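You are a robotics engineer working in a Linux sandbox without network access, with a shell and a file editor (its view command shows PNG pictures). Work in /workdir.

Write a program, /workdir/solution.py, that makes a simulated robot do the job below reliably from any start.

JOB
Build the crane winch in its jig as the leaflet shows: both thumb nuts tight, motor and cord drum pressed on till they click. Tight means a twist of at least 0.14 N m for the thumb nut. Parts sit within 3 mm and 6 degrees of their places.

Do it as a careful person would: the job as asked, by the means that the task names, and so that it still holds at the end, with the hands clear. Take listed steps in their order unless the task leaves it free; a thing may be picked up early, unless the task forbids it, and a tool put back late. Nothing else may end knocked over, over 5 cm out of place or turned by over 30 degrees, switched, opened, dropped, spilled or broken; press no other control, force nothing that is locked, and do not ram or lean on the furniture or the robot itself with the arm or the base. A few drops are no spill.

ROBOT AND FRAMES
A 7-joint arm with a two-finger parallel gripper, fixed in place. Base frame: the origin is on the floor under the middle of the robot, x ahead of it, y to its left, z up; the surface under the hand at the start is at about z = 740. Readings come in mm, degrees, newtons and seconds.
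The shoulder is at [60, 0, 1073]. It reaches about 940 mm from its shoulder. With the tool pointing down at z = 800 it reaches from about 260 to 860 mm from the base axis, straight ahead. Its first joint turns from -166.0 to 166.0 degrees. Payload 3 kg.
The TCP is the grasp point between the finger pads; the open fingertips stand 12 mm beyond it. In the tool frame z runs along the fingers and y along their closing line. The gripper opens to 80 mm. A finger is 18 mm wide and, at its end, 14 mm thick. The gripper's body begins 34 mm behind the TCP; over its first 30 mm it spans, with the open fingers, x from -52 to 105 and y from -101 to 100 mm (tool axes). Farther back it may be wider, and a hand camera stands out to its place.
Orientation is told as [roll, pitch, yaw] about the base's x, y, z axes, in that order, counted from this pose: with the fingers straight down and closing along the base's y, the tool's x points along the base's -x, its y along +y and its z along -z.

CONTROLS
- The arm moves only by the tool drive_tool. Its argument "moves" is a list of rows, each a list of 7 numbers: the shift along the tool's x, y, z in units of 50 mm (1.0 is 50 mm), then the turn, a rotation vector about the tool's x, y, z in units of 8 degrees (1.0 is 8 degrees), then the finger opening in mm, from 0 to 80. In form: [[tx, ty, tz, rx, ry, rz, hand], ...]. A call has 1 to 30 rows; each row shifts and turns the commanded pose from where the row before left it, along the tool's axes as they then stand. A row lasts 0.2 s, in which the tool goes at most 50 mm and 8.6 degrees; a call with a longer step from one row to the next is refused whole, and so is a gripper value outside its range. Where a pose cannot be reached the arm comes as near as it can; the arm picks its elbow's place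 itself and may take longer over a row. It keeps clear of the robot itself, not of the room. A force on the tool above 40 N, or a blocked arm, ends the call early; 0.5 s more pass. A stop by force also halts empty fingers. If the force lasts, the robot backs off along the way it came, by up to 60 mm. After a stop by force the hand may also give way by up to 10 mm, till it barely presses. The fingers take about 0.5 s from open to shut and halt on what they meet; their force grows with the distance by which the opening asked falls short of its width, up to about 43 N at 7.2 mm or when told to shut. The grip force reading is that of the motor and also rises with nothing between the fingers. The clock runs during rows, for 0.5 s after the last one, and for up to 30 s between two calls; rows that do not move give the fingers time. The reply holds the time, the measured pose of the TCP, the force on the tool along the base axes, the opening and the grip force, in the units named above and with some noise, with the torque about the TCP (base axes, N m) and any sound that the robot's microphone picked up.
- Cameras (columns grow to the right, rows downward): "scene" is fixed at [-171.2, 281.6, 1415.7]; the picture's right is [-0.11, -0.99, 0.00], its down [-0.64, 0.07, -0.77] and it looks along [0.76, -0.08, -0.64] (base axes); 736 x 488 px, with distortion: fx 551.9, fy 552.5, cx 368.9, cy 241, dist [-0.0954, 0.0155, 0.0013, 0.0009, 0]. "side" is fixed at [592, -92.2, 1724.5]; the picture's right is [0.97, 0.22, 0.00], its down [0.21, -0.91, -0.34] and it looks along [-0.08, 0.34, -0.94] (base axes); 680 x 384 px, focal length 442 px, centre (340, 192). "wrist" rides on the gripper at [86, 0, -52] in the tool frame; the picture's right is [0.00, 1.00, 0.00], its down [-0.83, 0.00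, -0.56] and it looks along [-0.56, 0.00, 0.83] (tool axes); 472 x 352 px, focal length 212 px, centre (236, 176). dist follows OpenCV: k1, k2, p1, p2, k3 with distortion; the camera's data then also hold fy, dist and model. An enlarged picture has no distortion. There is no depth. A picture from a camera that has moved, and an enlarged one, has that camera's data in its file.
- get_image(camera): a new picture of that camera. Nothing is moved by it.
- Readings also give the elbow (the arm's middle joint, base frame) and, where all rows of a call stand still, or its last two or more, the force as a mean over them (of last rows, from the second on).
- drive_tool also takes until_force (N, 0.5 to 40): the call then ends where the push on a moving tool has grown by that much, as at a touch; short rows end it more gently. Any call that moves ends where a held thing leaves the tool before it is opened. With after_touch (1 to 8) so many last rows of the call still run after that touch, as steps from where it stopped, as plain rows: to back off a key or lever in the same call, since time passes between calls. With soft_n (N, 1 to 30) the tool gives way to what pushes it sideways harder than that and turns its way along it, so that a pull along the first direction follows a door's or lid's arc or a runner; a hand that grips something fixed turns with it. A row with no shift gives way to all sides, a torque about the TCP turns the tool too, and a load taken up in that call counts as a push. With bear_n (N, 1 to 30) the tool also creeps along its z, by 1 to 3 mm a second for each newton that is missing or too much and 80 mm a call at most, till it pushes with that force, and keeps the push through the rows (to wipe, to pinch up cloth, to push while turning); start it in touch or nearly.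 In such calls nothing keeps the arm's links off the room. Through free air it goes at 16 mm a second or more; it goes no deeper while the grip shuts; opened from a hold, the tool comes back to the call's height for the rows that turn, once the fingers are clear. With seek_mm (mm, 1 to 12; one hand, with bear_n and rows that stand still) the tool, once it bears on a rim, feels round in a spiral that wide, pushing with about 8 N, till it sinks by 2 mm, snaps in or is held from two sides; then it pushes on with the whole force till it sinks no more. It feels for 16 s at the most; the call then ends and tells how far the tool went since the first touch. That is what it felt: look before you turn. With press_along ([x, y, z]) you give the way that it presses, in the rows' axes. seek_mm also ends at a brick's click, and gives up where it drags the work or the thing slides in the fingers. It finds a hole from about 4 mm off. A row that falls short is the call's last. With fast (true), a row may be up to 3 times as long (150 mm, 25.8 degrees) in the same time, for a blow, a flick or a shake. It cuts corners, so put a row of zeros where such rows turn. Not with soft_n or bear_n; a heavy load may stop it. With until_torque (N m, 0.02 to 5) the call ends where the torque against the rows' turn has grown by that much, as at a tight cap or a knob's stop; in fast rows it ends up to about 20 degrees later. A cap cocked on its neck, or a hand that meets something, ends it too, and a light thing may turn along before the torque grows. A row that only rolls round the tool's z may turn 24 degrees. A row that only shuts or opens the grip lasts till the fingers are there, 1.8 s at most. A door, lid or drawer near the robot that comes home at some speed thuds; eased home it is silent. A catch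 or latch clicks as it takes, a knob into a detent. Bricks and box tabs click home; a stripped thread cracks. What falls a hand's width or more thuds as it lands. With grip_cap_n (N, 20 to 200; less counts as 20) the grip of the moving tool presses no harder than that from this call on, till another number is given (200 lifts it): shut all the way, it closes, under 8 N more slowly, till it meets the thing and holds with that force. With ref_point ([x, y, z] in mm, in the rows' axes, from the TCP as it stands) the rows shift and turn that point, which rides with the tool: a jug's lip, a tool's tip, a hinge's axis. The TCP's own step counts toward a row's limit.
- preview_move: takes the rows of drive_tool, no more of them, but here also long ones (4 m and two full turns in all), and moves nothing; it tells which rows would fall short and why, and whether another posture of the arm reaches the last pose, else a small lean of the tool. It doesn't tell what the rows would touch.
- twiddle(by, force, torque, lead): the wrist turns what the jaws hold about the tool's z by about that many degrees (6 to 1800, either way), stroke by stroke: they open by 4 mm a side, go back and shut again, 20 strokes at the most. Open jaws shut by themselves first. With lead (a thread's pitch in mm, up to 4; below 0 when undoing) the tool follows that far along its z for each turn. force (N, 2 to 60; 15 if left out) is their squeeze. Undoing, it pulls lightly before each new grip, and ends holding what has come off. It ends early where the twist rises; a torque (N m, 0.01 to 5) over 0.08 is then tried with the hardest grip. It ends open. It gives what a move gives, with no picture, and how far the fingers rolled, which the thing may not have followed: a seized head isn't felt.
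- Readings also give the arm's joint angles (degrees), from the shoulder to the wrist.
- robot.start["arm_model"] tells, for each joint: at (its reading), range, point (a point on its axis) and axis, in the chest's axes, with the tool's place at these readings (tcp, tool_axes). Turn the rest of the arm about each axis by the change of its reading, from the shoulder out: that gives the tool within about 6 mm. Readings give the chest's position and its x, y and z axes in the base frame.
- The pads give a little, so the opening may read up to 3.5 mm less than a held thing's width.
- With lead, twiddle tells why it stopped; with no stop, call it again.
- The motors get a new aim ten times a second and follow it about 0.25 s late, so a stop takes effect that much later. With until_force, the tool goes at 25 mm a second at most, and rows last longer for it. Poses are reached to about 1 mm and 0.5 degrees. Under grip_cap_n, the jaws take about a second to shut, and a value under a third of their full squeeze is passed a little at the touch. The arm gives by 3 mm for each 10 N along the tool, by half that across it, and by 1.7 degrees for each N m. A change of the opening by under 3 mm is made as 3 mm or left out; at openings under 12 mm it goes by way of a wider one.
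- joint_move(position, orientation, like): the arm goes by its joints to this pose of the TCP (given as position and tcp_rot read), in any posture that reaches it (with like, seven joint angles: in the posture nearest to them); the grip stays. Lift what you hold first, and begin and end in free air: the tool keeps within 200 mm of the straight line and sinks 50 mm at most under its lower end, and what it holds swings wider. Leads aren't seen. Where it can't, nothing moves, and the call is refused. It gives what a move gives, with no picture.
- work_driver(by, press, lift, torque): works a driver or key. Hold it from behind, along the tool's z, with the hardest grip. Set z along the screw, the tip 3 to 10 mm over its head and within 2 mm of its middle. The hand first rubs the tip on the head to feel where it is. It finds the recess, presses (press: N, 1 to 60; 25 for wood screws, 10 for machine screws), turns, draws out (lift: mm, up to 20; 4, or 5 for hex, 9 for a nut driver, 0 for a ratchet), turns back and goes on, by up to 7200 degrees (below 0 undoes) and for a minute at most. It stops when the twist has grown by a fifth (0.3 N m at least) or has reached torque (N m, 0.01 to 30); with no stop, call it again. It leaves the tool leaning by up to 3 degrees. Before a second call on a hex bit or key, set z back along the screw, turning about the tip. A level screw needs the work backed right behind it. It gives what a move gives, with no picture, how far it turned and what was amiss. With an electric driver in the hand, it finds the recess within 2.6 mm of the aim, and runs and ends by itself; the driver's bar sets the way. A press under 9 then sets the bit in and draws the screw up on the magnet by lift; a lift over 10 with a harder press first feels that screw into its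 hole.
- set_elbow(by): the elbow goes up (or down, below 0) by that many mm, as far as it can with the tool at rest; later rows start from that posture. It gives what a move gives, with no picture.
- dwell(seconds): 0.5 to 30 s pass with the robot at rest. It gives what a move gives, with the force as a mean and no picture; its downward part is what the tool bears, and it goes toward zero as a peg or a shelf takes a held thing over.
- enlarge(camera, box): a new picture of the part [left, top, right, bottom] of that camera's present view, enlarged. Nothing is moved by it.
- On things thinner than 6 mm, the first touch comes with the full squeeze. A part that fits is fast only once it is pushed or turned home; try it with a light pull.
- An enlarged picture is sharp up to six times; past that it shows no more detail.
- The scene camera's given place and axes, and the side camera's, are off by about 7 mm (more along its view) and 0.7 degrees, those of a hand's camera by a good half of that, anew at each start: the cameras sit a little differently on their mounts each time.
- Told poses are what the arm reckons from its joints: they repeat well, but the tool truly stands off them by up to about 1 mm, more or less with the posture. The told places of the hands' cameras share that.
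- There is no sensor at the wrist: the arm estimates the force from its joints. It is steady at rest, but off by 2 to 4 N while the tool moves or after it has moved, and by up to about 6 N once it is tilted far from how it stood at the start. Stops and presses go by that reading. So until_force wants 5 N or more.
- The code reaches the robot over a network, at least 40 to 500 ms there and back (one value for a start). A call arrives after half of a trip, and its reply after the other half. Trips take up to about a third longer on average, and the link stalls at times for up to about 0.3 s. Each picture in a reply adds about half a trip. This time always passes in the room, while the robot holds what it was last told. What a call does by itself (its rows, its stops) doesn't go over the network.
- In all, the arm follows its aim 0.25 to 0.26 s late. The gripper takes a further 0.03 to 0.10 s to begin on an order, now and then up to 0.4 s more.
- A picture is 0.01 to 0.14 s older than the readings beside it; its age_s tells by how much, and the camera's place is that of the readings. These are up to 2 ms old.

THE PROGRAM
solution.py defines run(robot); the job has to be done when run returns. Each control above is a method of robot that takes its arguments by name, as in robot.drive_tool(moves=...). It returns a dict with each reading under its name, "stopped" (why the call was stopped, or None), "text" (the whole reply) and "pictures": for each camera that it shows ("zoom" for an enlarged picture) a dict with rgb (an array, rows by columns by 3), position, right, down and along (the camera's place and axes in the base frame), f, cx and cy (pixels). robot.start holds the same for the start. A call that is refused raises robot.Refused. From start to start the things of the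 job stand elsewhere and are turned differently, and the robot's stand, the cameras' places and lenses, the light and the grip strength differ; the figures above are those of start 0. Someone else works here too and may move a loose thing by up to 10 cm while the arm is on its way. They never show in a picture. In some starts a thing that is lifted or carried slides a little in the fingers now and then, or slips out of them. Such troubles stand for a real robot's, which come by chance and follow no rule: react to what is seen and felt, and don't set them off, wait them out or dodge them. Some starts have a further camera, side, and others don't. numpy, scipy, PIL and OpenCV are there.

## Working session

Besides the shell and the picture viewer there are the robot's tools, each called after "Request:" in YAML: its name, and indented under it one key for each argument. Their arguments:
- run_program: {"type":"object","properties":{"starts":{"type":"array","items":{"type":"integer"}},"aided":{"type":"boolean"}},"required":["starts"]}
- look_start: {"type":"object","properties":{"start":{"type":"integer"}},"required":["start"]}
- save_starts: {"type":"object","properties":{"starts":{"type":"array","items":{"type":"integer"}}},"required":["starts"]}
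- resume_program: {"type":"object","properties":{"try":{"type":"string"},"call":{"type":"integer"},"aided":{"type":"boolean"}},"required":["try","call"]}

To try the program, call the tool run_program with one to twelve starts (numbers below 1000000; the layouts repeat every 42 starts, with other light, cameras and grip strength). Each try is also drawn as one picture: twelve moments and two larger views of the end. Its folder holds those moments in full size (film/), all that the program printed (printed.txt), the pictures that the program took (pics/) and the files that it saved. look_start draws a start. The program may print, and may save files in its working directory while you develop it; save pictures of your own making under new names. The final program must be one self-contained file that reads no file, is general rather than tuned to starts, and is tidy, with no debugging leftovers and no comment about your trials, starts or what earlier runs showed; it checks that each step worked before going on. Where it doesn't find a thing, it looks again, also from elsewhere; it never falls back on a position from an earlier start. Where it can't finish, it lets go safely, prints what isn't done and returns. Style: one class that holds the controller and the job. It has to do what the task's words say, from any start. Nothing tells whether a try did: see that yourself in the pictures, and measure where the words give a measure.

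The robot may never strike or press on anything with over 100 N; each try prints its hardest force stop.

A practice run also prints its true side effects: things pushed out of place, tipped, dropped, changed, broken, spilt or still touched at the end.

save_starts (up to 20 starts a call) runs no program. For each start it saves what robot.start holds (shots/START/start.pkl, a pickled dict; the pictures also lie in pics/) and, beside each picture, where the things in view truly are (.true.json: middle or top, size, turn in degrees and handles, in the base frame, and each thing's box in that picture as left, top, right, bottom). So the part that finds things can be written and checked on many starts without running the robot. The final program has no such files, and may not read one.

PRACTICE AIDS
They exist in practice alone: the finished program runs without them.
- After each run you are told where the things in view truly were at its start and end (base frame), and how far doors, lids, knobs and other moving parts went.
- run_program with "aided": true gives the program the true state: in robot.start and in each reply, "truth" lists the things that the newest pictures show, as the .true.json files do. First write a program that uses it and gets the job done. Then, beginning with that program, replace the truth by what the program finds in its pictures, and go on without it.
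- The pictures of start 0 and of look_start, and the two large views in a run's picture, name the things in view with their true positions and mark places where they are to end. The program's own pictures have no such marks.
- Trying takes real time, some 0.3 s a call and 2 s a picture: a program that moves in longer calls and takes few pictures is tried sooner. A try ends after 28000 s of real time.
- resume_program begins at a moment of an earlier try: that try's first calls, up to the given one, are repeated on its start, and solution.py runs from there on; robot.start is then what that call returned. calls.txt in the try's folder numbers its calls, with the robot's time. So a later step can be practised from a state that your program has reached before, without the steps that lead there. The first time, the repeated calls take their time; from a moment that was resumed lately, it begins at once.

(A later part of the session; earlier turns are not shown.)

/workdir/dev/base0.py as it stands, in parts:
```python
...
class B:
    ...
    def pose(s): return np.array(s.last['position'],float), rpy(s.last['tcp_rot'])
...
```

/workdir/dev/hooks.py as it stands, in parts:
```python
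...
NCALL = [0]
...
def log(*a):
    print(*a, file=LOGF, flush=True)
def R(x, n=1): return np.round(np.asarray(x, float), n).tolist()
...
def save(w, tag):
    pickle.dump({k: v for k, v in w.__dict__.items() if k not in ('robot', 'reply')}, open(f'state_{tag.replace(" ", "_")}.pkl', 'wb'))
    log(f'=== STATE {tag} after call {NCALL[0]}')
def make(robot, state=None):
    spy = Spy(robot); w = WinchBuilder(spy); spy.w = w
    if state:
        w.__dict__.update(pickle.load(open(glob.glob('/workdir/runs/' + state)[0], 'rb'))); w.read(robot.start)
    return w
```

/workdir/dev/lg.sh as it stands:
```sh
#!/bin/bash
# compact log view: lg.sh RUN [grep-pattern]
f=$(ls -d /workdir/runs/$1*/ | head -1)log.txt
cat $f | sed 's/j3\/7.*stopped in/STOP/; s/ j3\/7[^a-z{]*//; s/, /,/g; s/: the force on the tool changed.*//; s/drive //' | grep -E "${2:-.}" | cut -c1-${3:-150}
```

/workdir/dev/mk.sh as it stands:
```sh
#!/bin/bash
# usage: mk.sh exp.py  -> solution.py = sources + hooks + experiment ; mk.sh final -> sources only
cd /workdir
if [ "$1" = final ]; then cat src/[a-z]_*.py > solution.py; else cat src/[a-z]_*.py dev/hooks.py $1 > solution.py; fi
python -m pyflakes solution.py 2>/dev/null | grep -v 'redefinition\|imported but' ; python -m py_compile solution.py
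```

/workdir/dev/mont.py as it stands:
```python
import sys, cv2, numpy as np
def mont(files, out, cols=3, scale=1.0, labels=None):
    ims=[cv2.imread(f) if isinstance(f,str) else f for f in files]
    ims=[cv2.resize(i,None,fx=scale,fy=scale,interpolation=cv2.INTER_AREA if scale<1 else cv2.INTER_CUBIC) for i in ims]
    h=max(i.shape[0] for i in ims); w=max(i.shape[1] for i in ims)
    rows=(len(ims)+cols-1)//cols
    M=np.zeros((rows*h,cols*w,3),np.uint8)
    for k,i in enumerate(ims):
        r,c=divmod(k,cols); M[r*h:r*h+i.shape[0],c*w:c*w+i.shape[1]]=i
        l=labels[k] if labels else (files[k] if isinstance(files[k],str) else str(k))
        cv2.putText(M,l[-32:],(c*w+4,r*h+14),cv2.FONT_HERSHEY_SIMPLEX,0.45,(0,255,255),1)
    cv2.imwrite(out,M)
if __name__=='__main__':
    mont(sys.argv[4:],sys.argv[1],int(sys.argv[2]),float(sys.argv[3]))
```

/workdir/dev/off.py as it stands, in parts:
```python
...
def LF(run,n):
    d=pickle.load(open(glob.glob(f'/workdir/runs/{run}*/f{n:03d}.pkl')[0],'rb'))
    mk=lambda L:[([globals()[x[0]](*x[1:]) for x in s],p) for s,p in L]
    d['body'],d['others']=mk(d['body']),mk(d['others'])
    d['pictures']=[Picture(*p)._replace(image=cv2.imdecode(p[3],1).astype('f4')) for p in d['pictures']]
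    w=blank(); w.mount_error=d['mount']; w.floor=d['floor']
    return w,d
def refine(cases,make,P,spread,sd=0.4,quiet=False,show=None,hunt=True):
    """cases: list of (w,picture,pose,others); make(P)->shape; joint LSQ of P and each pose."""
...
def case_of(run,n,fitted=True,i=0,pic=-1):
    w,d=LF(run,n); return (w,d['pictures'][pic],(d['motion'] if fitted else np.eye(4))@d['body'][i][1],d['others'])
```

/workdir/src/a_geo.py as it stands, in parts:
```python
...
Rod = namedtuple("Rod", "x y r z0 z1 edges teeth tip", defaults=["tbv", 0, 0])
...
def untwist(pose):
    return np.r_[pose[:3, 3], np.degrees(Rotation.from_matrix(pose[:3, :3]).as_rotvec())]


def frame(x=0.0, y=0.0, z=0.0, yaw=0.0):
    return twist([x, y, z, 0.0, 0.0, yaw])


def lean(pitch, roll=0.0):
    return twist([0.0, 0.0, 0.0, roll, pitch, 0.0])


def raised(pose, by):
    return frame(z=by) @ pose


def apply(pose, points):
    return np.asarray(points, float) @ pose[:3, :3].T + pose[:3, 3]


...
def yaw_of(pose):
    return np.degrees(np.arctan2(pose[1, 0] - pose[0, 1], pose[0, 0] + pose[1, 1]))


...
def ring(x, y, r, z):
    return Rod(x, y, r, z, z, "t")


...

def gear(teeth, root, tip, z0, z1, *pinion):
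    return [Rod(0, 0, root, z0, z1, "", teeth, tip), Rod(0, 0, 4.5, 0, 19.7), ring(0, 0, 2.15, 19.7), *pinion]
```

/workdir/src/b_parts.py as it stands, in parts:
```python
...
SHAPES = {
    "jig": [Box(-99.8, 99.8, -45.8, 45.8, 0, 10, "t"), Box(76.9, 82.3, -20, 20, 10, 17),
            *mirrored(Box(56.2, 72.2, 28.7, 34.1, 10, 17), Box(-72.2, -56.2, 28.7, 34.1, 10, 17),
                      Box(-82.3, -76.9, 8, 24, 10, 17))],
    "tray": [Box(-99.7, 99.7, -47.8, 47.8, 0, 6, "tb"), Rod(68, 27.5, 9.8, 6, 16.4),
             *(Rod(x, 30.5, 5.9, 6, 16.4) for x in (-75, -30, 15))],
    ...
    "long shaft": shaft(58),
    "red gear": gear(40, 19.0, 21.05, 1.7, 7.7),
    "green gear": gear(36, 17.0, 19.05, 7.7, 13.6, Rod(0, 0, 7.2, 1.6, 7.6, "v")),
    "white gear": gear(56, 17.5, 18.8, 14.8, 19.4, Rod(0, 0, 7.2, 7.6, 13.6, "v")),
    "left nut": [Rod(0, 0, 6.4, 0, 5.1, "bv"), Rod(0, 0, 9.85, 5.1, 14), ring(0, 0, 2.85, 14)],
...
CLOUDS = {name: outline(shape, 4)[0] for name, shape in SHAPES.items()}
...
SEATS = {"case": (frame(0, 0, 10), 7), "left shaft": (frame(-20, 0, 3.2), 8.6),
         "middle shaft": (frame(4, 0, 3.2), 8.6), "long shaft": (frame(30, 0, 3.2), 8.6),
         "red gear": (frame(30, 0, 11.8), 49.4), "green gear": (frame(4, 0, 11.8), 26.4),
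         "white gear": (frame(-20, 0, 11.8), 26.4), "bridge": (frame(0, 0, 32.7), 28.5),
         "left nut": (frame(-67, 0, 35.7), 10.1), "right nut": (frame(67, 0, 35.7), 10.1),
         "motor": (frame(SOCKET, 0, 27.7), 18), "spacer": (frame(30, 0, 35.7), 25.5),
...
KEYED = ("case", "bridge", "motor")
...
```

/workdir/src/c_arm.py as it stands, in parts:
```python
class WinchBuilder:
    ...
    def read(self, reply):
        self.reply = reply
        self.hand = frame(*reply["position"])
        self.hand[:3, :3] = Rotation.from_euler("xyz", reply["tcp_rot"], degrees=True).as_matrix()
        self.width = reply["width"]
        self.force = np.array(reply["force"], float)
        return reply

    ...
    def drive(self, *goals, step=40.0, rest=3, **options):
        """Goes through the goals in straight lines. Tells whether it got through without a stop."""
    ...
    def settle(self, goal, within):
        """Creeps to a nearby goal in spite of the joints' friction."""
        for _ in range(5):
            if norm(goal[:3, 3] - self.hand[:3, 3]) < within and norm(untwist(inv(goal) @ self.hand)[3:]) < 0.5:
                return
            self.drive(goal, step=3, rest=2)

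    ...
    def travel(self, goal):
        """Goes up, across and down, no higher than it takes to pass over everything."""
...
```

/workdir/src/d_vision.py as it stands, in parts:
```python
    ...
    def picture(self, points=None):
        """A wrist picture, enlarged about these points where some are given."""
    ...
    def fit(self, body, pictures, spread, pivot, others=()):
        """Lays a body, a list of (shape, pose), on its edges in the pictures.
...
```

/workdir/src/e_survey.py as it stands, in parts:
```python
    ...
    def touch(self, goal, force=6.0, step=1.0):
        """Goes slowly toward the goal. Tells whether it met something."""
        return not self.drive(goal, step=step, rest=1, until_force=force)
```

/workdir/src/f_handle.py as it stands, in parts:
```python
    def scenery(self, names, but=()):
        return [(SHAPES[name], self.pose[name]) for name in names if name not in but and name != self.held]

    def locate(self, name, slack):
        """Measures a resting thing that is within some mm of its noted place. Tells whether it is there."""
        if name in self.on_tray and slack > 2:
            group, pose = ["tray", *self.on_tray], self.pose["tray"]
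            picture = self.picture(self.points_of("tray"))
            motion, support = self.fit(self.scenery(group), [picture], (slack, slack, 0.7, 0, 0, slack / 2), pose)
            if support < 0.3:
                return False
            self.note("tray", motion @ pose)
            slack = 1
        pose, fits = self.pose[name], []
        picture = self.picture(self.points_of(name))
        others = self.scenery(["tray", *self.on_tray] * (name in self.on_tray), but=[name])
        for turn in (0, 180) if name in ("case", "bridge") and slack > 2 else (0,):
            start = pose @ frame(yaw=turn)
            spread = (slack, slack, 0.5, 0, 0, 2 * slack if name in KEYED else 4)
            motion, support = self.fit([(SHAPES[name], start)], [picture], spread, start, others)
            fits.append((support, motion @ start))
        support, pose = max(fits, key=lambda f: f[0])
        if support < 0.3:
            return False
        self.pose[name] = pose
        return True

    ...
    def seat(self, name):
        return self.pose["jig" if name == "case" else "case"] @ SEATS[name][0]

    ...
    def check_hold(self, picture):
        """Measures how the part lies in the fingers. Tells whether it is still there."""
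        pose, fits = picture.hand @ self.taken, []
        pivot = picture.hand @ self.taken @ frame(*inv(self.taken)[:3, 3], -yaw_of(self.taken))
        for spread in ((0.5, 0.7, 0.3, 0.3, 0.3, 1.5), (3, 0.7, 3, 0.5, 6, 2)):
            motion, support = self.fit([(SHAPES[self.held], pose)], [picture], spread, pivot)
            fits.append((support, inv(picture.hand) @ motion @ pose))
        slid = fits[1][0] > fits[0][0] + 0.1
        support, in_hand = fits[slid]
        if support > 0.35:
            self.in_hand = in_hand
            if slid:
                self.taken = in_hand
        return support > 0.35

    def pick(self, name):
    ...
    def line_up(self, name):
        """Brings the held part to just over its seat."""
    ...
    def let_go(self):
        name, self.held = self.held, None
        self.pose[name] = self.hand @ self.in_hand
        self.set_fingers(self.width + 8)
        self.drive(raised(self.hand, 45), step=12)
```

View /workdir/dev/m1.png

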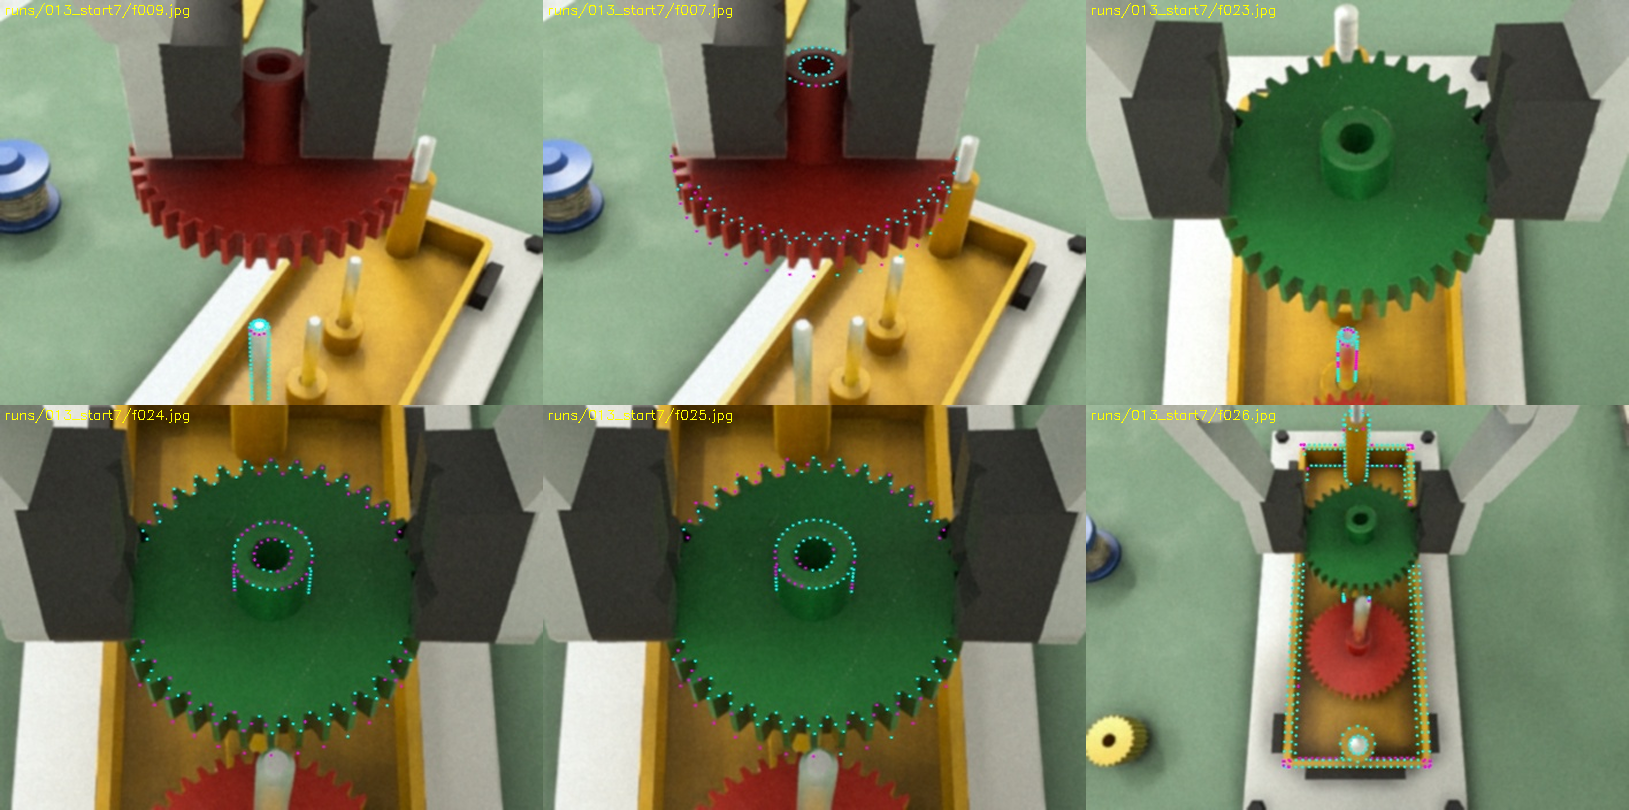

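```bash
cd /workdir/dev && cat > t4.py <<'EOF'
from off import *
sp=np.array([1,1,1,.3,.3,3])
mk=lambda N:(lambda P:[Rod(0,0,P['root'],P['z0'],P['z1'],'',N,P['tip']),Rod(0,0,P['hub'],0,19.7),ring(0,0,P['bore'],19.7)])
B=dict(hub=4.5,bore=2.15)
def H(r,n):
    c=case_of(r,n); c[0].held='x'; return c
refine([H('013',n) for n in (5,7,11)]+[case_of('013',n) for n in (2,3,14)],mk(40),dict(root=19,tip=21.05,z0=2.6,z1=7.7,**B),sp,sd=1)
refine([H('013',n) for n in (19,21,25)]+[case_of('013',n) for n in (16,17)],mk(36),dict(root=17,tip=19.05,z0=8.5,z1=13.6,**B),sp,sd=1)
EOF
python t4.py; cd ..; cat > dev/x.py <<'EOF'
def run(robot):
    w=make(robot,'013_start7/state_over_green_gear.pkl'); NCALL[0]=175
    name='green gear'; seat=w.seat(name)
    def err(): 
        e=untwist(inv(seat)@w.hand@w.in_hand); log('  ERR',R(e,2),w.reply['torque']); return e
    err()
    for k in range(6):
        P=w.hand@w.in_hand
        G=P@frame(yaw=5,z=-0.5)@inv(w.in_hand)
        w.drive(G,rest=2); err()
    w.touch(raised(w.hand,-10)); err()
    w.let_go(); w.built.append(name)
    for yaw in (90,135):
        w.opening=80
        w.travel(w.floor@frame(15,0,0,yaw)@frame(-45,0,75)@lean(-15))
        w.fit(w.scenery(['red gear']),[w.picture(apply(seat,[(0,0,0),(26,0,0),(0,0,20)]))],(1,1,1,0,0,4),w.pose['red gear'])
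EOF
dev/mk.sh dev/x.py
```

```text
root=18.96(0.07) tip=21.01(0.08) z0=3.06(0.08) z1=7.64(0.05) hub=4.49(0.02) bore=2.12(0.02) q [0.74, 0.77, 0.81, 0.9, 0.86, 0.91]
     [247.15, 40.69, 31.97, 0.1, 0.53, 12.04]
     [30.51, 1.26, 107.81, 0.0, 0.38, 29.19]
     [29.92, 1.48, 73.31, -0.1, -0.28, 30.13]
     [247.02, 40.13, 5.75, 0.01, 0.02, 12.03]
     [246.87, 40.2, 6.06, 0.0, 0.05, 12.03]
     [30.75, 1.58, 21.55, -0.09, -0.06, 30.16]
root=16.99(0.07) tip=19.03(0.08) z0=9.19(0.10) z1=13.55(0.04) hub=4.58(0.02) bore=2.17(0.02) q [0.74, 0.7, 0.74, 0.85, 0.82]
     [308.62, 54.12, 31.84, 0.74, 0.59, 11.91]
     [4.82, 1.85, 86.47, 0.46, 0.08, -30.09]
     [4.76, 1.86, 51.0, 0.95, -0.21, -30.11]
     [309.49, 53.88, 5.77, -0.06, -0.03, 11.89]
     [309.18, 53.96, 6.19, -0.02, 0.05, 11.84]
```

Request:
resume_program:
  try: "013_start7"
  call: 175

```text
start 7: the program ran to its end; ended at 295 s after 13 calls; force stops 0; side effects: none; picture: runs/014_start7/film.png
truly, at the start (base frame, mm): winch case middle [85.0, 537.0, 763.0], turned -27.0 degrees; long shaft middle [493.0, 589.0, 775.0], turned -168.0 degrees; short shaft middle [537.0, 598.0, 763.0], turned -168.0 degrees; short shaft middle [581.0, 608.0, 763.0], turned -168.0 degrees; red gear middle [577.0, 556.0, 756.0], turned -168.0 degrees; green gear middle [641.0, 569.0, 756.0], turned -168.0 degrees; white gear middle [514.0, 542.0, 756.0], turned -168.0 degrees; bridge plate middle [91.0, 356.0, 746.0], turned 17.0 degrees; spacer middle [261.0, 286.0, 744.0], turned 25.0 degrees; thumb nut middle [397.0, 415.0, 747.0], turned -114.0 degrees; thumb nut middle [387.0, 294.0, 747.0], turned -129.0 degrees; winch motor middle [634.0, 616.0, 766.0], turned 12.0 degrees; cord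 drum middle [303.0, 378.0, 752.0], turned -99.0 degrees; centre column middle [-200.0, 517.0, 801.0], turned 0.0 degrees; top knob middle [-215.0, 362.0, 755.0], turned 0.0 degrees; collar middle [-205.0, 432.0, 744.0], turned 180.0 degrees
truly, at the end (base frame, mm): winch case middle [326.0, 518.0, 773.0], turned 0.0 degrees; long shaft middle [361.0, 518.0, 782.0], turned -163.0 degrees; short shaft middle [335.0, 518.0, 771.0], turned -148.0 degrees; short shaft middle [310.0, 517.0, 770.0], turned -151.0 degrees; red gear middle [361.0, 518.0, 772.0], turned -150.0 degrees; green gear middle [335.0, 518.0, 772.0], turned 180.0 degrees; white gear middle [512.0, 543.0, 756.0], turned -168.0 degrees; bridge plate middle [91.0, 356.0, 746.0], turned 17.0 degrees; spacer middle [261.0, 286.0, 744.0], turned 25.0 degrees; thumb nut middle [397.0, 415.0, 747.0], turned -114.0 degrees; thumb nut middle [387.0, 294.0, 747.0], turned -129.0 degrees; winch motor middle [632.0, 617.0, 766.0], turned 12.0 degrees; cord drum middle [303.0, 378.0, 752.0], turned -99.0 degrees; gear stand middle [571.0, 576.0, 749.0], turned 12.0 degrees; leaflet middle [219.0, 773.0, 873.0], turned -1.0 degrees
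```

```bash
cd /workdir && dev/lg.sh 014 '.' 130;  python dev/mont.py dev/m1.png 2 1.5 runs/014_start7/f0*.jpg
```

```text
  ERR [0.28,-0.26,6.13,0.04,-0.06,-29.75] [0.55,-0.06,0.47]
#176 t273 n4  p [0.95,0.24,48.7] [0.0,20.0,-175.1] F [0.5,-2.9,1.0] w 33.1
  ERR [0.13,-0.27,6.12,-0.17,-0.02,-25.11] [0.43,-0.12,0.35]
#177 t274 n4  p [0.75,-0.06,47.7] [-0.2,20.4,-170.1] F [-0.7,-2.4,1.7] w 33.1
  ERR [0.02,-0.19,5.15,0.14,-0.34,-20.05] [0.24,0.01,0.18]
#178 t275 n4  p [0.95,-0.16,47.6] [-0.1,20.2,-165.0] F [-1.2,-3.7,0.1] w 33.1
  ERR [0.09,-0.05,5.04,-0.02,-0.18,-14.98] [0.35,-0.16,0.13]
#179 t277 n4  p [1.05,-0.86,46.5] [0.0,20.3,-159.9] F [0.2,-1.8,2.0] w 33.1
  ERR [0.14,-0.49,3.94,-0.06,-0.31,-9.91] [0.2,0.0,0.04]
#180 t278 n4  p [1.45,-1.06,45.9] [-0.1,20.2,-155.1] F [-0.6,-1.8,0.4] w 33.1
  ERR [0.38,-0.42,3.34,-0.02,-0.18,-5.08] [0.31,-0.09,0.12]
#181 t280 n4  p [1.15,-1.36,45.9] [-0.1,20.2,-150.0] F [1.0,-1.4,1.0] w 33.1
  ERR [-0.06,-0.46,3.34,-0.02,-0.18,0.02] [0.29,-0.03,0.15]
#182 t282 n12 {'until_force': 6.0} p [1.45,-1.26,42.4] [0.0,20.2,-150.0] F [-0.4,-2.6,1.3] w 33.1 STOP row 6': "the force on the t
  ERR [0.26,-0.39,-0.16,-0.1,-0.22,-0.01] [0.41,0.03,0.14]
#183 t283 n4  p [2.25,-0.76,42.2] [-0.1,20.2,-150.0] F [-0.3,-1.3,1.6] w 41.1
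#184 t285 n8  p [1.55,-1.16,87.3] [0.0,20.2,-150.0] F [-0.2,-1.6,1.4] w 41.1
#185 t291 n28  p [15.22,-44.84,75.4] [0.2,-14.8,89.9] F [0.3,-0.5,1.1] w 80.0
   fit1 red gear q=0.63 d [0.61,-0.71,0.03,0.0,-0.0,0.03] at [30.93,0.53,21.72] 30.3 tilt 0.1
#187 t295 n14  p [46.7,-31.58,74.7] [-0.3,-15.4,135.2] F [0.0,-0.3,1.2] w 80.0
   fit2 red gear q=0.70 d [0.96,-0.5,-0.3,-0.0,0.0,-0.01] at [31.12,0.89,21.4] 30.2 tilt 0.1
```

View /workdir/dev/m1.png

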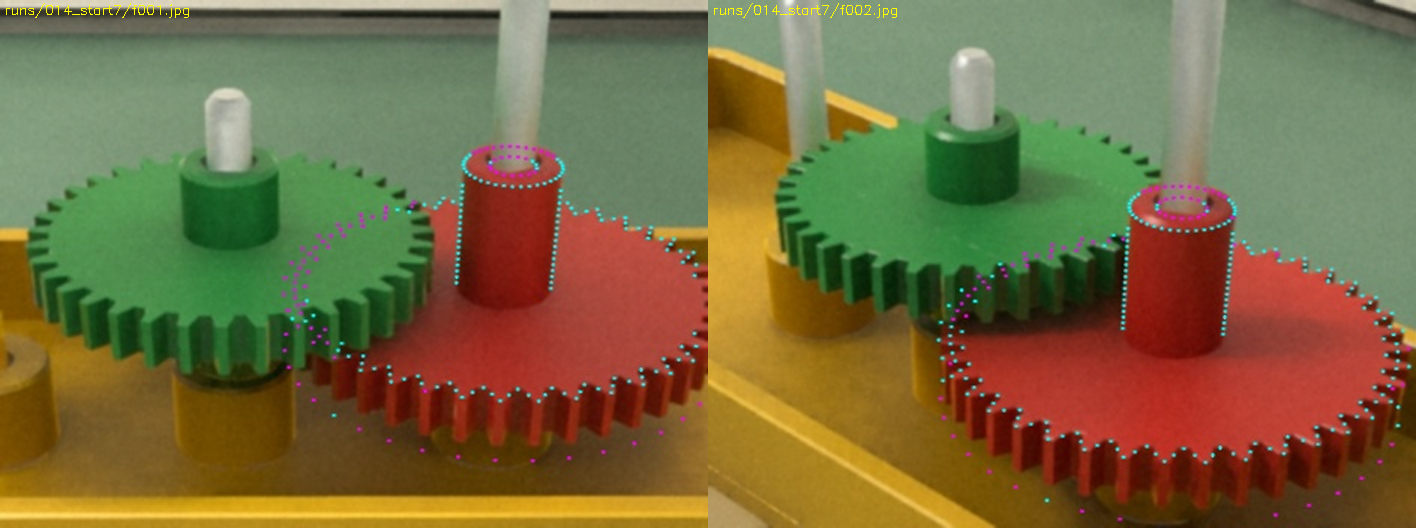

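```bash
cd /workdir && python - <<'EOF'
s=open('src/b_parts.py').read()
s=s.replace('gear(40, 19.0, 21.05, 1.7, 7.7','gear(40, 19.0, 21.05, 3.05, 7.6').replace('gear(36, 17.0, 19.05, 7.7, 13.6, Rod(0, 0, 7.2, 1.6, 7.6, "v"))','gear(36, 17.0, 19.05, 9.1, 13.6)').replace('gear(56, 17.5, 18.8, 14.8, 19.4, Rod(0, 0, 7.2, 7.6, 13.6, "v"))','gear(56, 17.5, 18.8, 14.9, 19.45)')
open('src/b_parts.py','w').write(s)
s=open('src/a_geo.py').read()
s=s.replace('def gear(teeth, root, tip, z0, z1, *pinion)','def gear(teeth, root, tip, z0, z1)').replace('ring(0, 0, 2.15, 19.7), *pinion]','ring(0, 0, 2.15, 19.7)]')
open('src/a_geo.py','w').write(s)
s=open('src/f_handle.py').read()
s=s.replace("(slack, slack, 0.5, 0, 0,","(slack, slack, 0.4 if 'shaft' in name else 1, 0, 0,").replace("(0.5, 0.7, 0.3, 0.3, 0.3, 1.5)","(0.8, 0.7, 0.7, 0.4, 0.3, 1.5)")
open('src/f_handle.py','w').write(s)
EOF
cat > dev/x.py <<'EOF'
def run(robot):
    w=make(robot,'013_start7/state_red_gear.pkl'); NCALL[0]=157
    def err(G): return R(np.r_[w.hand[:3,3]-G[:3,3],untwist(w.hand@inv(G))[3:]],2)
    for yaw,pitch,x in ((120,0,0),(180,20,30),(45,0,-60)):
        G=w.floor@frame(x,0,130,yaw)@lean(pitch)
        w.travel(raised(G,10)); w.drive(G,step=2); print('first',err(G))
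        for k in range(4):
            w.drive(raised(G,5),G,step=1.7); print('  cyc',err(G))
        w.drive(raised(G,-2),step=1); print('  -2 ',err(raised(G,-2)))
        w.drive(raised(w.hand,-3),step=1); print('  -5 ',err(raised(G,-5)))
EOF
dev/mk.sh dev/x.py
```

```text
(no output)
```

Request:
resume_program:
  try: "013_start7"
  call: 157

```text
start 7: the program ran to its end; ended at 308 s after 24 calls; force stops 0; side effects: none; picture: runs/015_start7/film.png
truly, at the start (base frame, mm): winch case middle [85.0, 537.0, 763.0], turned -27.0 degrees; long shaft middle [493.0, 589.0, 775.0], turned -168.0 degrees; short shaft middle [537.0, 598.0, 763.0], turned -168.0 degrees; short shaft middle [581.0, 608.0, 763.0], turned -168.0 degrees; red gear middle [577.0, 556.0, 756.0], turned -168.0 degrees; green gear middle [641.0, 569.0, 756.0], turned -168.0 degrees; white gear middle [514.0, 542.0, 756.0], turned -168.0 degrees; bridge plate middle [91.0, 356.0, 746.0], turned 17.0 degrees; spacer middle [261.0, 286.0, 744.0], turned 25.0 degrees; thumb nut middle [397.0, 415.0, 747.0], turned -114.0 degrees; thumb nut middle [387.0, 294.0, 747.0], turned -129.0 degrees; winch motor middle [634.0, 616.0, 766.0], turned 12.0 degrees; cord drum middle [303.0, 378.0, 752.0], turned -99.0 degrees; centre column middle [-200.0, 517.0, 801.0], turned 0.0 degrees; top knob middle [-215.0, 362.0, 755.0], turned 0.0 degrees; collar middle [-205.0, 432.0, 744.0], turned 180.0 degrees
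truly, at the end (base frame, mm): winch case middle [326.0, 518.0, 773.0], turned 0.0 degrees; long shaft middle [361.0, 518.0, 782.0], turned -163.0 degrees; short shaft middle [335.0, 518.0, 770.0], turned -165.0 degrees; short shaft middle [310.0, 517.0, 770.0], turned -151.0 degrees; red gear middle [361.0, 518.0, 772.0], turned -150.0 degrees; green gear middle [640.0, 570.0, 756.0], turned -168.0 degrees; white gear middle [512.0, 543.0, 756.0], turned -168.0 degrees; bridge plate middle [91.0, 356.0, 746.0], turned 17.0 degrees; spacer middle [261.0, 286.0, 744.0], turned 25.0 degrees; thumb nut middle [397.0, 415.0, 747.0], turned -114.0 degrees; thumb nut middle [387.0, 294.0, 747.0], turned -129.0 degrees; winch motor middle [633.0, 617.0, 766.0], turned 12.0 degrees; cord drum middle [303.0, 378.0, 752.0], turned -99.0 degrees; leaflet middle [219.0, 773.0, 873.0], turned -1.0 degrees; gear stand middle [572.0, 576.0, 749.0], turned 12.0 degrees
first [-0.65, 0.14, 0.0, -0.16, -0.32, -0.3]
  cyc [-0.05, -0.36, 0.3, 0.04, 0.14, -0.0]
  cyc [0.45, 0.04, 0.1, 0.04, 0.14, -0.0]
  cyc [0.15, 0.34, -0.2, 0.04, 0.14, -0.0]
  cyc [-0.15, 0.24, -0.2, -0.26, -0.15, -0.0]
  -2  [0.15, -0.46, -0.6, 0.12, 0.19, -0.0]
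  -5  [0.05, -0.46, -0.6, 0.12, 0.19, -0.0]
first [0.65, -0.41, 0.8, 0.19, -0.2, -0.13]
  cyc [-0.55, -0.01, -0.5, -0.19, 0.2, 0.33]
  cyc [-0.15, -0.01, -0.3, -0.09, 0.2, -0.13]
  cyc [-0.35, -0.01, -0.2, 0.19, -0.2, -0.13]
  cyc [0.15, 0.39, 0.3, -0.09, 0.2, 0.37]
  -2  [0.15, -0.01, 0.3, 0.19, -0.2, -0.13]
  -5  [0.15, -0.11, -0.4, 0.19, -0.2, -0.13]
first [-0.35, 0.23, 0.2, -0.07, -0.21, -0.1]
  cyc [-0.15, 0.33, -0.4, -0.0, 0.28, 0.2]
  cyc [0.35, -0.17, 0.7, -0.0, 0.28, 0.2]
  cyc [0.05, -0.27, -0.5, -0.0, -0.42, -0.2]
  cyc [0.05, -0.17, 0.0, 0.0, 0.28, -0.2]
  -2  [0.05, -0.37, -0.5, 0.35, -0.07, 0.3]
  -5  [0.15, -0.17, -0.4, 0.35, -0.07, 0.3]
```

```bash
cd /workdir
cat > dev/x.py <<'EOF'
def verify(w,name):
    pose=w.seat(name)@frame(yaw=0 if name in KEYED else yaw_of(w.pose[name])-yaw_of(w.seat(name))); pic=w.picture(apply(pose,CLOUDS[name]))
    m,q=w.fit([(SHAPES[name],pose)],[pic],(1,1,2,1,1,3),pose,w.scenery(w.built))
    w.pose[name]=m@pose if name=='case' else pose; w.built.append(name)
def run(robot):
    w=make(robot,'013_start7/state_red_gear.pkl'); NCALL[0]=157
    for name in list(SEATS)[5:9]:
        w.pick(name)
        seat=w.line_up(name)
        log('  ERR',R(untwist(inv(seat)@w.hand@w.in_hand),2),'inhand',R(untwist(w.in_hand),2))
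        save(w,'over '+name)
        if 'nut' in name:
            t=w.touch(raised(seat,-4)@inv(w.in_hand)); log('  ERR',t,R(untwist(inv(seat)@w.hand@w.in_hand),2)); save(w,'on nut'); return
        for dx,dy in ((0,0),(.8,0),(-.8,0),(0,.8),(0,-.8)):
            if dx or dy:
                w.drive(raised(w.hand,4),step=2); w.settle(raised(seat@frame(dx,dy),SEATS[name][1]+2)@inv(w.in_hand),.45)
            for f in (6,9,12):
                t=w.touch(raised(seat@frame(dx,dy),-4)@inv(w.in_hand),f)
                e=untwist(inv(seat)@w.hand@w.in_hand); log('  ERR',t,R(e,2))
                if e[2]<1 or e[2]>SEATS[name][1]-3: break
            if e[2]<SEATS[name][1]-3: break
        if e[2]>2: return
        w.let_go(); verify(w,name); save(w,name)
EOF
dev/mk.sh dev/x.py
```

```text
(no output)
```

Request:
resume_program:
  try: "013_start7"
  call: 157

```text
start 7: the program ran to its end; ended at 377 s after 82 calls; force stops 0; side effects: wi nut0 is still touched; picture: runs/016_start7/film.png
truly, at the start (base frame, mm): winch case middle [85.0, 537.0, 763.0], turned -27.0 degrees; long shaft middle [493.0, 589.0, 775.0], turned -168.0 degrees; short shaft middle [537.0, 598.0, 763.0], turned -168.0 degrees; short shaft middle [581.0, 608.0, 763.0], turned -168.0 degrees; red gear middle [577.0, 556.0, 756.0], turned -168.0 degrees; green gear middle [641.0, 569.0, 756.0], turned -168.0 degrees; white gear middle [514.0, 542.0, 756.0], turned -168.0 degrees; bridge plate middle [91.0, 356.0, 746.0], turned 17.0 degrees; spacer middle [261.0, 286.0, 744.0], turned 25.0 degrees; thumb nut middle [397.0, 415.0, 747.0], turned -114.0 degrees; thumb nut middle [387.0, 294.0, 747.0], turned -129.0 degrees; winch motor middle [634.0, 616.0, 766.0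], turned 12.0 degrees; cord drum middle [303.0, 378.0, 752.0], turned -99.0 degrees; centre column middle [-200.0, 517.0, 801.0], turned 0.0 degrees; top knob middle [-215.0, 362.0, 755.0], turned 0.0 degrees; collar middle [-205.0, 432.0, 744.0], turned 180.0 degrees
truly, at the end (base frame, mm): winch case middle [326.0, 517.0, 773.0], turned 0.0 degrees; long shaft middle [361.0, 518.0, 782.0], turned -163.0 degrees; short shaft middle [335.0, 518.0, 770.0], turned -165.0 degrees; red gear middle [361.0, 518.0, 772.0], turned -150.0 degrees; green gear middle [335.0, 518.0, 772.0], turned 149.0 degrees; white gear middle [311.0, 518.0, 772.0], turned -150.0 degrees; bridge plate middle [331.0, 518.0, 789.0], turned 0.0 degrees; spacer middle [261.0, 286.0, 744.0], turned 25.0 degrees; thumb nut middle [260.0, 518.0, 804.0], turned 96.0 degrees; thumb nut middle [387.0, 294.0, 747.0], turned -129.0 degrees; winch motor middle [633.0, 617.0, 766.0], turned 12.0 degrees; cord drum middle [303.0, 378.0, 752.0], turned -99.0 degrees; leaflet middle [219.0, 773.0, 873.0], turned -1.0 degrees; gear stand middle [572.0, 577.0, 749.0], turned 12.0 degrees
```

```bash
cd /workdir && dev/lg.sh 016 'fit|ERR|STOP|TEXT|STATE' 112 | sed 's/{.until_force.: //'
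```

```text
   fit1 tray+green gear+white gear+motor q=0.65 d [-1.26,0.83,-0.05,0.0,0.0,-0.35] at [241.61,60.28,-0.04] 11.8 
   fit2 green gear q=0.85 d [0.01,-0.02,-0.22,0.0,-0.0,0.07] at [309.33,53.97,5.73] 11.9 tilt 0.0
   fit3 green gear q=0.82 d [-0.16,-0.05,0.32,-0.0,0.0,-0.02] at [309.19,53.88,6.06] 11.8 tilt 0.0
   fit4 green gear q=0.50 d [0.05,0.03,0.48,-0.05,-0.0,-0.06] at [308.59,53.8,30.87] 11.8 tilt 0.0
   fit5 green gear q=0.52 d [-0.26,0.02,0.96,-0.1,-0.15,-0.09] at [308.75,53.99,31.34] 11.8 tilt 0.2
   fit6 green gear q=0.58 d [0.0,0.34,0.52,-0.07,-0.0,0.65] at [4.69,2.14,85.92] -29.6 tilt 0.1
   fit7 green gear q=0.54 d [-0.29,0.25,1.02,-0.16,-0.31,0.25] at [4.87,2.23,86.4] -30.0 tilt 0.4
   fit8 case q=0.70 d [-0.63,0.03,0.11,-0.01,0.02,0.06] at [0.11,1.0,9.92] 0.0 tilt 0.1
   fit9 middle shaft q=0.50 d [0.0,0.07,0.0,-0.16,0.06,0.0] at [4.12,1.07,13.12] 0.0 tilt 0.2
   fit10 green gear q=0.50 d [0.06,0.32,0.49,-0.05,-0.02,0.4] at [3.78,1.5,50.79] -30.4 tilt 0.5
   fit11 green gear q=0.46 d [-0.33,0.05,1.15,-0.1,0.14,-0.11] at [4.23,1.75,51.46] -30.9 tilt 0.3
   fit12 case q=0.76 d [-0.0,-0.06,0.06,-0.02,0.04,0.0] at [0.11,0.93,9.98] 0.0 tilt 0.1
   fit13 middle shaft q=0.00 d [-0.0,0.0,0.0,-0.0,0.0,-0.0] at [4.12,0.94,13.17] 0.0 tilt 0.1
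  ERR [0.16,0.2,28.19,0.31,-0.27,-0.25] inhand [3.78,0.24,-20.52,-26.64,-6.74,148.22]
=== STATE over green gear after call 173
#174 t267 n30 6} p [0.65,0.84,56.9] [0.2,20.5,179.4] F [-0.6,-2.2,1.7] w 33.1 STOP row 17': "the
  ERR True [0.33,-0.32,14.58,0.17,-0.23,-0.19]
#175 t272 n21 9} p [0.85,0.64,42.1] [0.5,19.8,179.8] F [1.4,-2.9,1.0] w 33.1 STOP row 20': "the 
  ERR True [0.46,-0.57,-0.26,-0.42,0.24,0.11]
   fit14 green gear q=0.83 d [-0.03,0.36,-0.51,0.16,-0.29,-0.85] at [4.29,1.26,21.27] -30.9 tilt 0.2
=== STATE green gear after call 178
   fit15 tray+white gear+motor q=0.69 d [0.28,-0.26,-0.23,-0.0,-0.0,0.1] at [241.93,60.08,-0.27] 11.9 tilt 0.0
   fit16 white gear q=0.92 d [-0.16,0.15,-0.23,0.0,-0.0,0.19] at [182.26,27.24,5.5] 12.1 tilt 0.0
   fit17 white gear q=0.83 d [-0.3,0.47,0.28,-0.0,0.0,-0.01] at [181.87,27.64,5.78] 12.1 tilt 0.0
   fit18 white gear q=0.78 d [-0.02,0.29,0.75,0.05,-0.14,0.37] at [182.08,27.66,31.08] 12.4 tilt 0.1
   fit19 white gear q=0.77 d [-0.11,0.29,0.8,0.06,-0.19,0.38] at [182.14,27.63,31.14] 12.4 tilt 0.2
   fit20 white gear q=0.78 d [0.02,0.3,0.71,0.07,-0.19,0.39] at [-19.74,0.76,87.05] 30.2 tilt 0.7
   fit21 white gear q=0.79 d [-0.02,0.29,0.71,0.06,-0.3,0.4] at [-19.75,0.76,87.05] 30.2 tilt 0.8
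   fit22 case q=0.74 d [1.11,0.17,-0.15,0.01,0.03,0.02] at [1.22,1.11,9.83] 0.0 tilt 0.1
   fit23 left shaft q=0.75 d [-0.01,0.0,0.0,0.22,-0.42,-0.0] at [-18.78,1.09,13.07] 0.0 tilt 0.4
   fit24 white gear q=0.78 d [0.07,0.27,0.66,0.06,-0.2,0.43] at [-18.59,1.86,50.71] 30.3 tilt 0.4
   fit25 white gear q=0.78 d [0.06,0.26,0.65,0.08,-0.29,0.43] at [-18.62,1.86,50.7] 30.3 tilt 0.3
   fit26 case q=0.85 d [-0.11,-0.08,0.18,-0.01,0.02,-0.01] at [1.12,1.03,10.01] 0.0 tilt 0.2
   fit27 left shaft q=0.85 d [-0.01,-0.03,-0.0,0.08,-0.17,-0.0] at [-18.88,0.98,13.26] 0.0 tilt 0.1
  ERR [0.15,0.21,28.69,0.0,-0.07,0.02] inhand [0.48,-0.12,-25.35,0.41,-0.03,-149.81]
=== STATE over white gear after call 196
#198 t309 n5 6} p [-19.05,0.81,47.4] [-0.1,0.2,180.0] F [-0.9,-2.2,2.5] w 33.1 STOP row 4': "the
  ERR True [-0.54,0.26,0.18,0.0,-0.07,0.02]
   fit28 white gear q=0.91 d [-0.25,0.28,-0.59,-0.06,-0.2,0.15] at [-19.21,1.13,21.27] 30.3 tilt 0.1
=== STATE white gear after call 201
   fit29 bridge q=0.76 d [0.16,-1.26,0.7,-0.0,0.0,1.46] at [-237.5,-161.17,0.7] 17.5 tilt 0.0
   fit30 bridge q=0.41 d [-0.61,1.27,0.94,0.0,-0.0,1.54] at [-237.06,-161.05,0.94] -162.5 tilt 0.0
   fit31 bridge q=0.71 d [0.13,0.41,-0.29,0.0,-0.0,0.04] at [-237.51,-160.74,0.41] 17.5 tilt 0.0
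   fit32 bridge q=0.69 d [-0.2,-0.7,-0.14,-0.08,0.44,-0.02] at [-237.37,-160.02,24.55] 17.5 tilt 0.5
   fit33 bridge q=0.65 d [-0.36,-0.69,0.14,-0.17,1.14,-0.09] at [-237.04,-159.91,24.89] 17.4 tilt 1.2
   fit34 bridge q=0.65 d [-0.05,-0.66,-0.45,-0.11,0.36,-0.07] at [0.81,1.43,109.17] 0.2 tilt 0.2
   fit35 bridge q=0.66 d [-0.09,-0.65,-0.39,-0.16,0.64,-0.03] at [0.93,1.44,109.25] 0.2 tilt 0.2
   fit36 case q=0.81 d [0.33,-0.14,-0.38,-0.04,-0.02,0.14] at [1.45,0.89,9.62] 0.2 tilt 0.1
   fit37 long shaft q=0.00 d [0.0,0.0,0.0,-0.0,-0.0,0.0] at [31.46,0.98,12.75] 0.2 tilt 0.1
   fit38 bridge q=0.62 d [-0.14,-0.73,-0.15,0.02,0.33,0.01] at [2.59,1.87,73.17] 0.3 tilt 0.2
   fit39 bridge q=0.65 d [-0.19,-0.7,-0.23,-0.13,0.86,-0.06] at [2.79,1.88,73.13] 0.2 tilt 0.4
   fit40 case q=0.78 d [0.26,-0.05,0.46,-0.01,-0.04,-0.05] at [1.71,0.84,10.08] 0.1 tilt 0.1
   fit41 long shaft q=0.00 d [0.0,0.0,0.0,-0.0,0.0,0.0] at [31.72,0.9,13.23] 0.1 tilt 0.1
  ERR [-0.08,-0.17,30.57,0.03,0.07,-0.32] inhand [-7.74,-0.05,-14.57,-16.52,0.34,-179.22]
=== STATE over bridge after call 217
#219 t346 n7 6} p [-3.15,0.53,58.4] [-0.3,-10.2,179.8] F [-0.4,-0.2,1.7] w 33.3 STOP row 4': "th
  ERR True [0.11,-0.22,-0.08,0.13,-0.43,-0.34]
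   fit42 bridge q=0.82 d [0.27,-0.01,0.44,0.06,0.06,-0.32] at [2.04,0.86,43.22] -0.2 tilt 0.2
=== STATE bridge after call 222
   fit43 left nut q=0.34 d [2.21,2.46,0.4,-0.0,0.0,-0.0] at [68.21,-101.54,0.4] -0.0 tilt 0.0
   fit44 left nut q=0.31 d [0.12,-0.58,0.39,0.0,0.0,-0.0] at [68.33,-102.12,0.79] -0.0 tilt 0.0
   fit45 left nut q=0.36 d [0.47,-0.24,0.32,0.01,0.02,-0.0] at [68.22,-101.23,25.88] -0.0 tilt 0.1
   fit46 left nut q=0.55 d [4.11,-0.26,-2.17,-0.0,-0.24,-0.0] at [65.0,-99.37,23.39] -0.0 tilt 0.2
   fit47 left nut q=0.54 d [-0.13,-0.02,0.05,-0.01,0.04,-0.01] at [-64.73,1.18,68.66] -150.1 tilt 0.2
   fit48 left nut q=0.55 d [-0.25,-0.02,0.16,-0.02,0.23,-0.01] at [-64.92,1.19,68.76] -150.1 tilt 0.4
   fit49 case q=0.88 d [-1.62,-0.16,-0.19,0.02,-0.02,-0.01] at [0.09,0.67,9.89] 0.1 tilt 0.1
   fit50 left nut q=0.51 d [0.09,0.01,-0.08,-0.0,0.01,0.0] at [-66.65,0.92,57.79] -150.6 tilt 0.4
   fit51 left nut q=0.53 d [0.18,0.0,-0.15,-0.01,0.03,0.0] at [-66.56,0.91,57.73] -150.6 tilt 0.4
   fit52 case q=0.87 d [0.08,0.02,0.04,0.03,0.0,-0.01] at [0.17,0.69,9.92] 0.1 tilt 0.1
  ERR [0.1,-0.02,12.22,0.37,0.03,0.09] inhand [4.3,-0.23,-20.75,0.53,-0.29,-150.29]
=== STATE over left nut after call 238
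#239 t377 n19 6.0} p [-71.35,0.81,75.5] [-0.2,0.3,0.2] F [-0.6,-1.8,0.8] w 18.8 STOP row 6': "th
  ERR True [0.36,-0.17,9.01,0.37,0.03,0.09]
=== STATE on nut after call 239
```

```bash
cd /workdir && python dev/mont.py dev/m1.png 3 1.15 runs/016_start7/f0{43,44,46,50,38,42}.jpg
```

```text
(no output)
```

View /workdir/dev/m1.png

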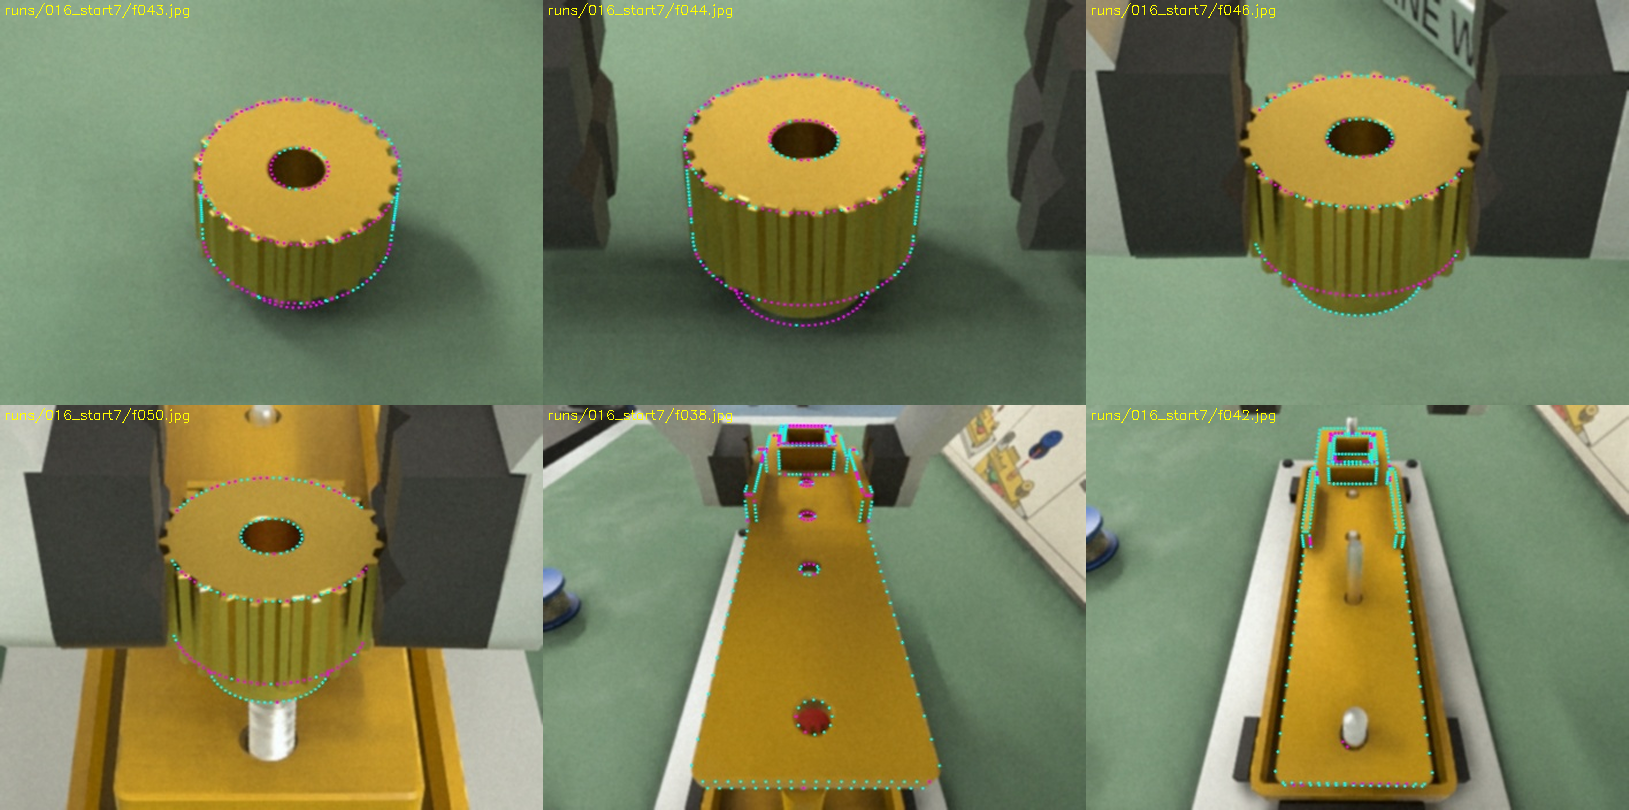

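```bash
cd /workdir/dev && cat > t4.py <<'EOF'
from off import *
sp=np.array([.7,.7,.5,.3,.3,6])
mk=lambda N:(lambda P:[Rod(0,0,P['root'],P['z0'],14,'',N,P['tip']),Rod(0,0,P['col'],0,P['z0'],'bv'),ring(0,0,P['bore'],14)])
def H(r,n):
    c=case_of(r,n); c[0].held='x'; return c
ims=[]
for N in (22,24,26): refine([H('016',45)]+[case_of('016',n) for n in (43,44)],mk(N),dict(root=9.4,tip=10.2,z0=5,col=6.4,bore=2.8),sp,quiet=N!=24,show=ims if N==24 else None)
mont(ims,'m1.png',3,1.2)
EOF
python t4.py
```

```text
root=9.43(0.04) tip=10.15(0.04) z0=5.21(0.07) col=6.45(0.07) bore=2.77(0.02) q [0.44, 0.51, 0.46]
root=9.39(0.04) tip=10.17(0.04) z0=5.24(0.06) col=6.44(0.07) bore=2.77(0.02) q [0.62, 0.86, 0.69]
     [68.29, -101.32, 25.74, 0.17, 0.12, 6.01]
     [68.13, -101.89, 0.49, 0.12, 0.14, 5.71]
     [68.16, -101.97, 0.59, 0.15, 0.13, 5.55]
root=9.44(0.04) tip=10.19(0.04) z0=5.31(0.07) col=6.37(0.07) bore=2.77(0.02) q [0.47, 0.49, 0.42]
```

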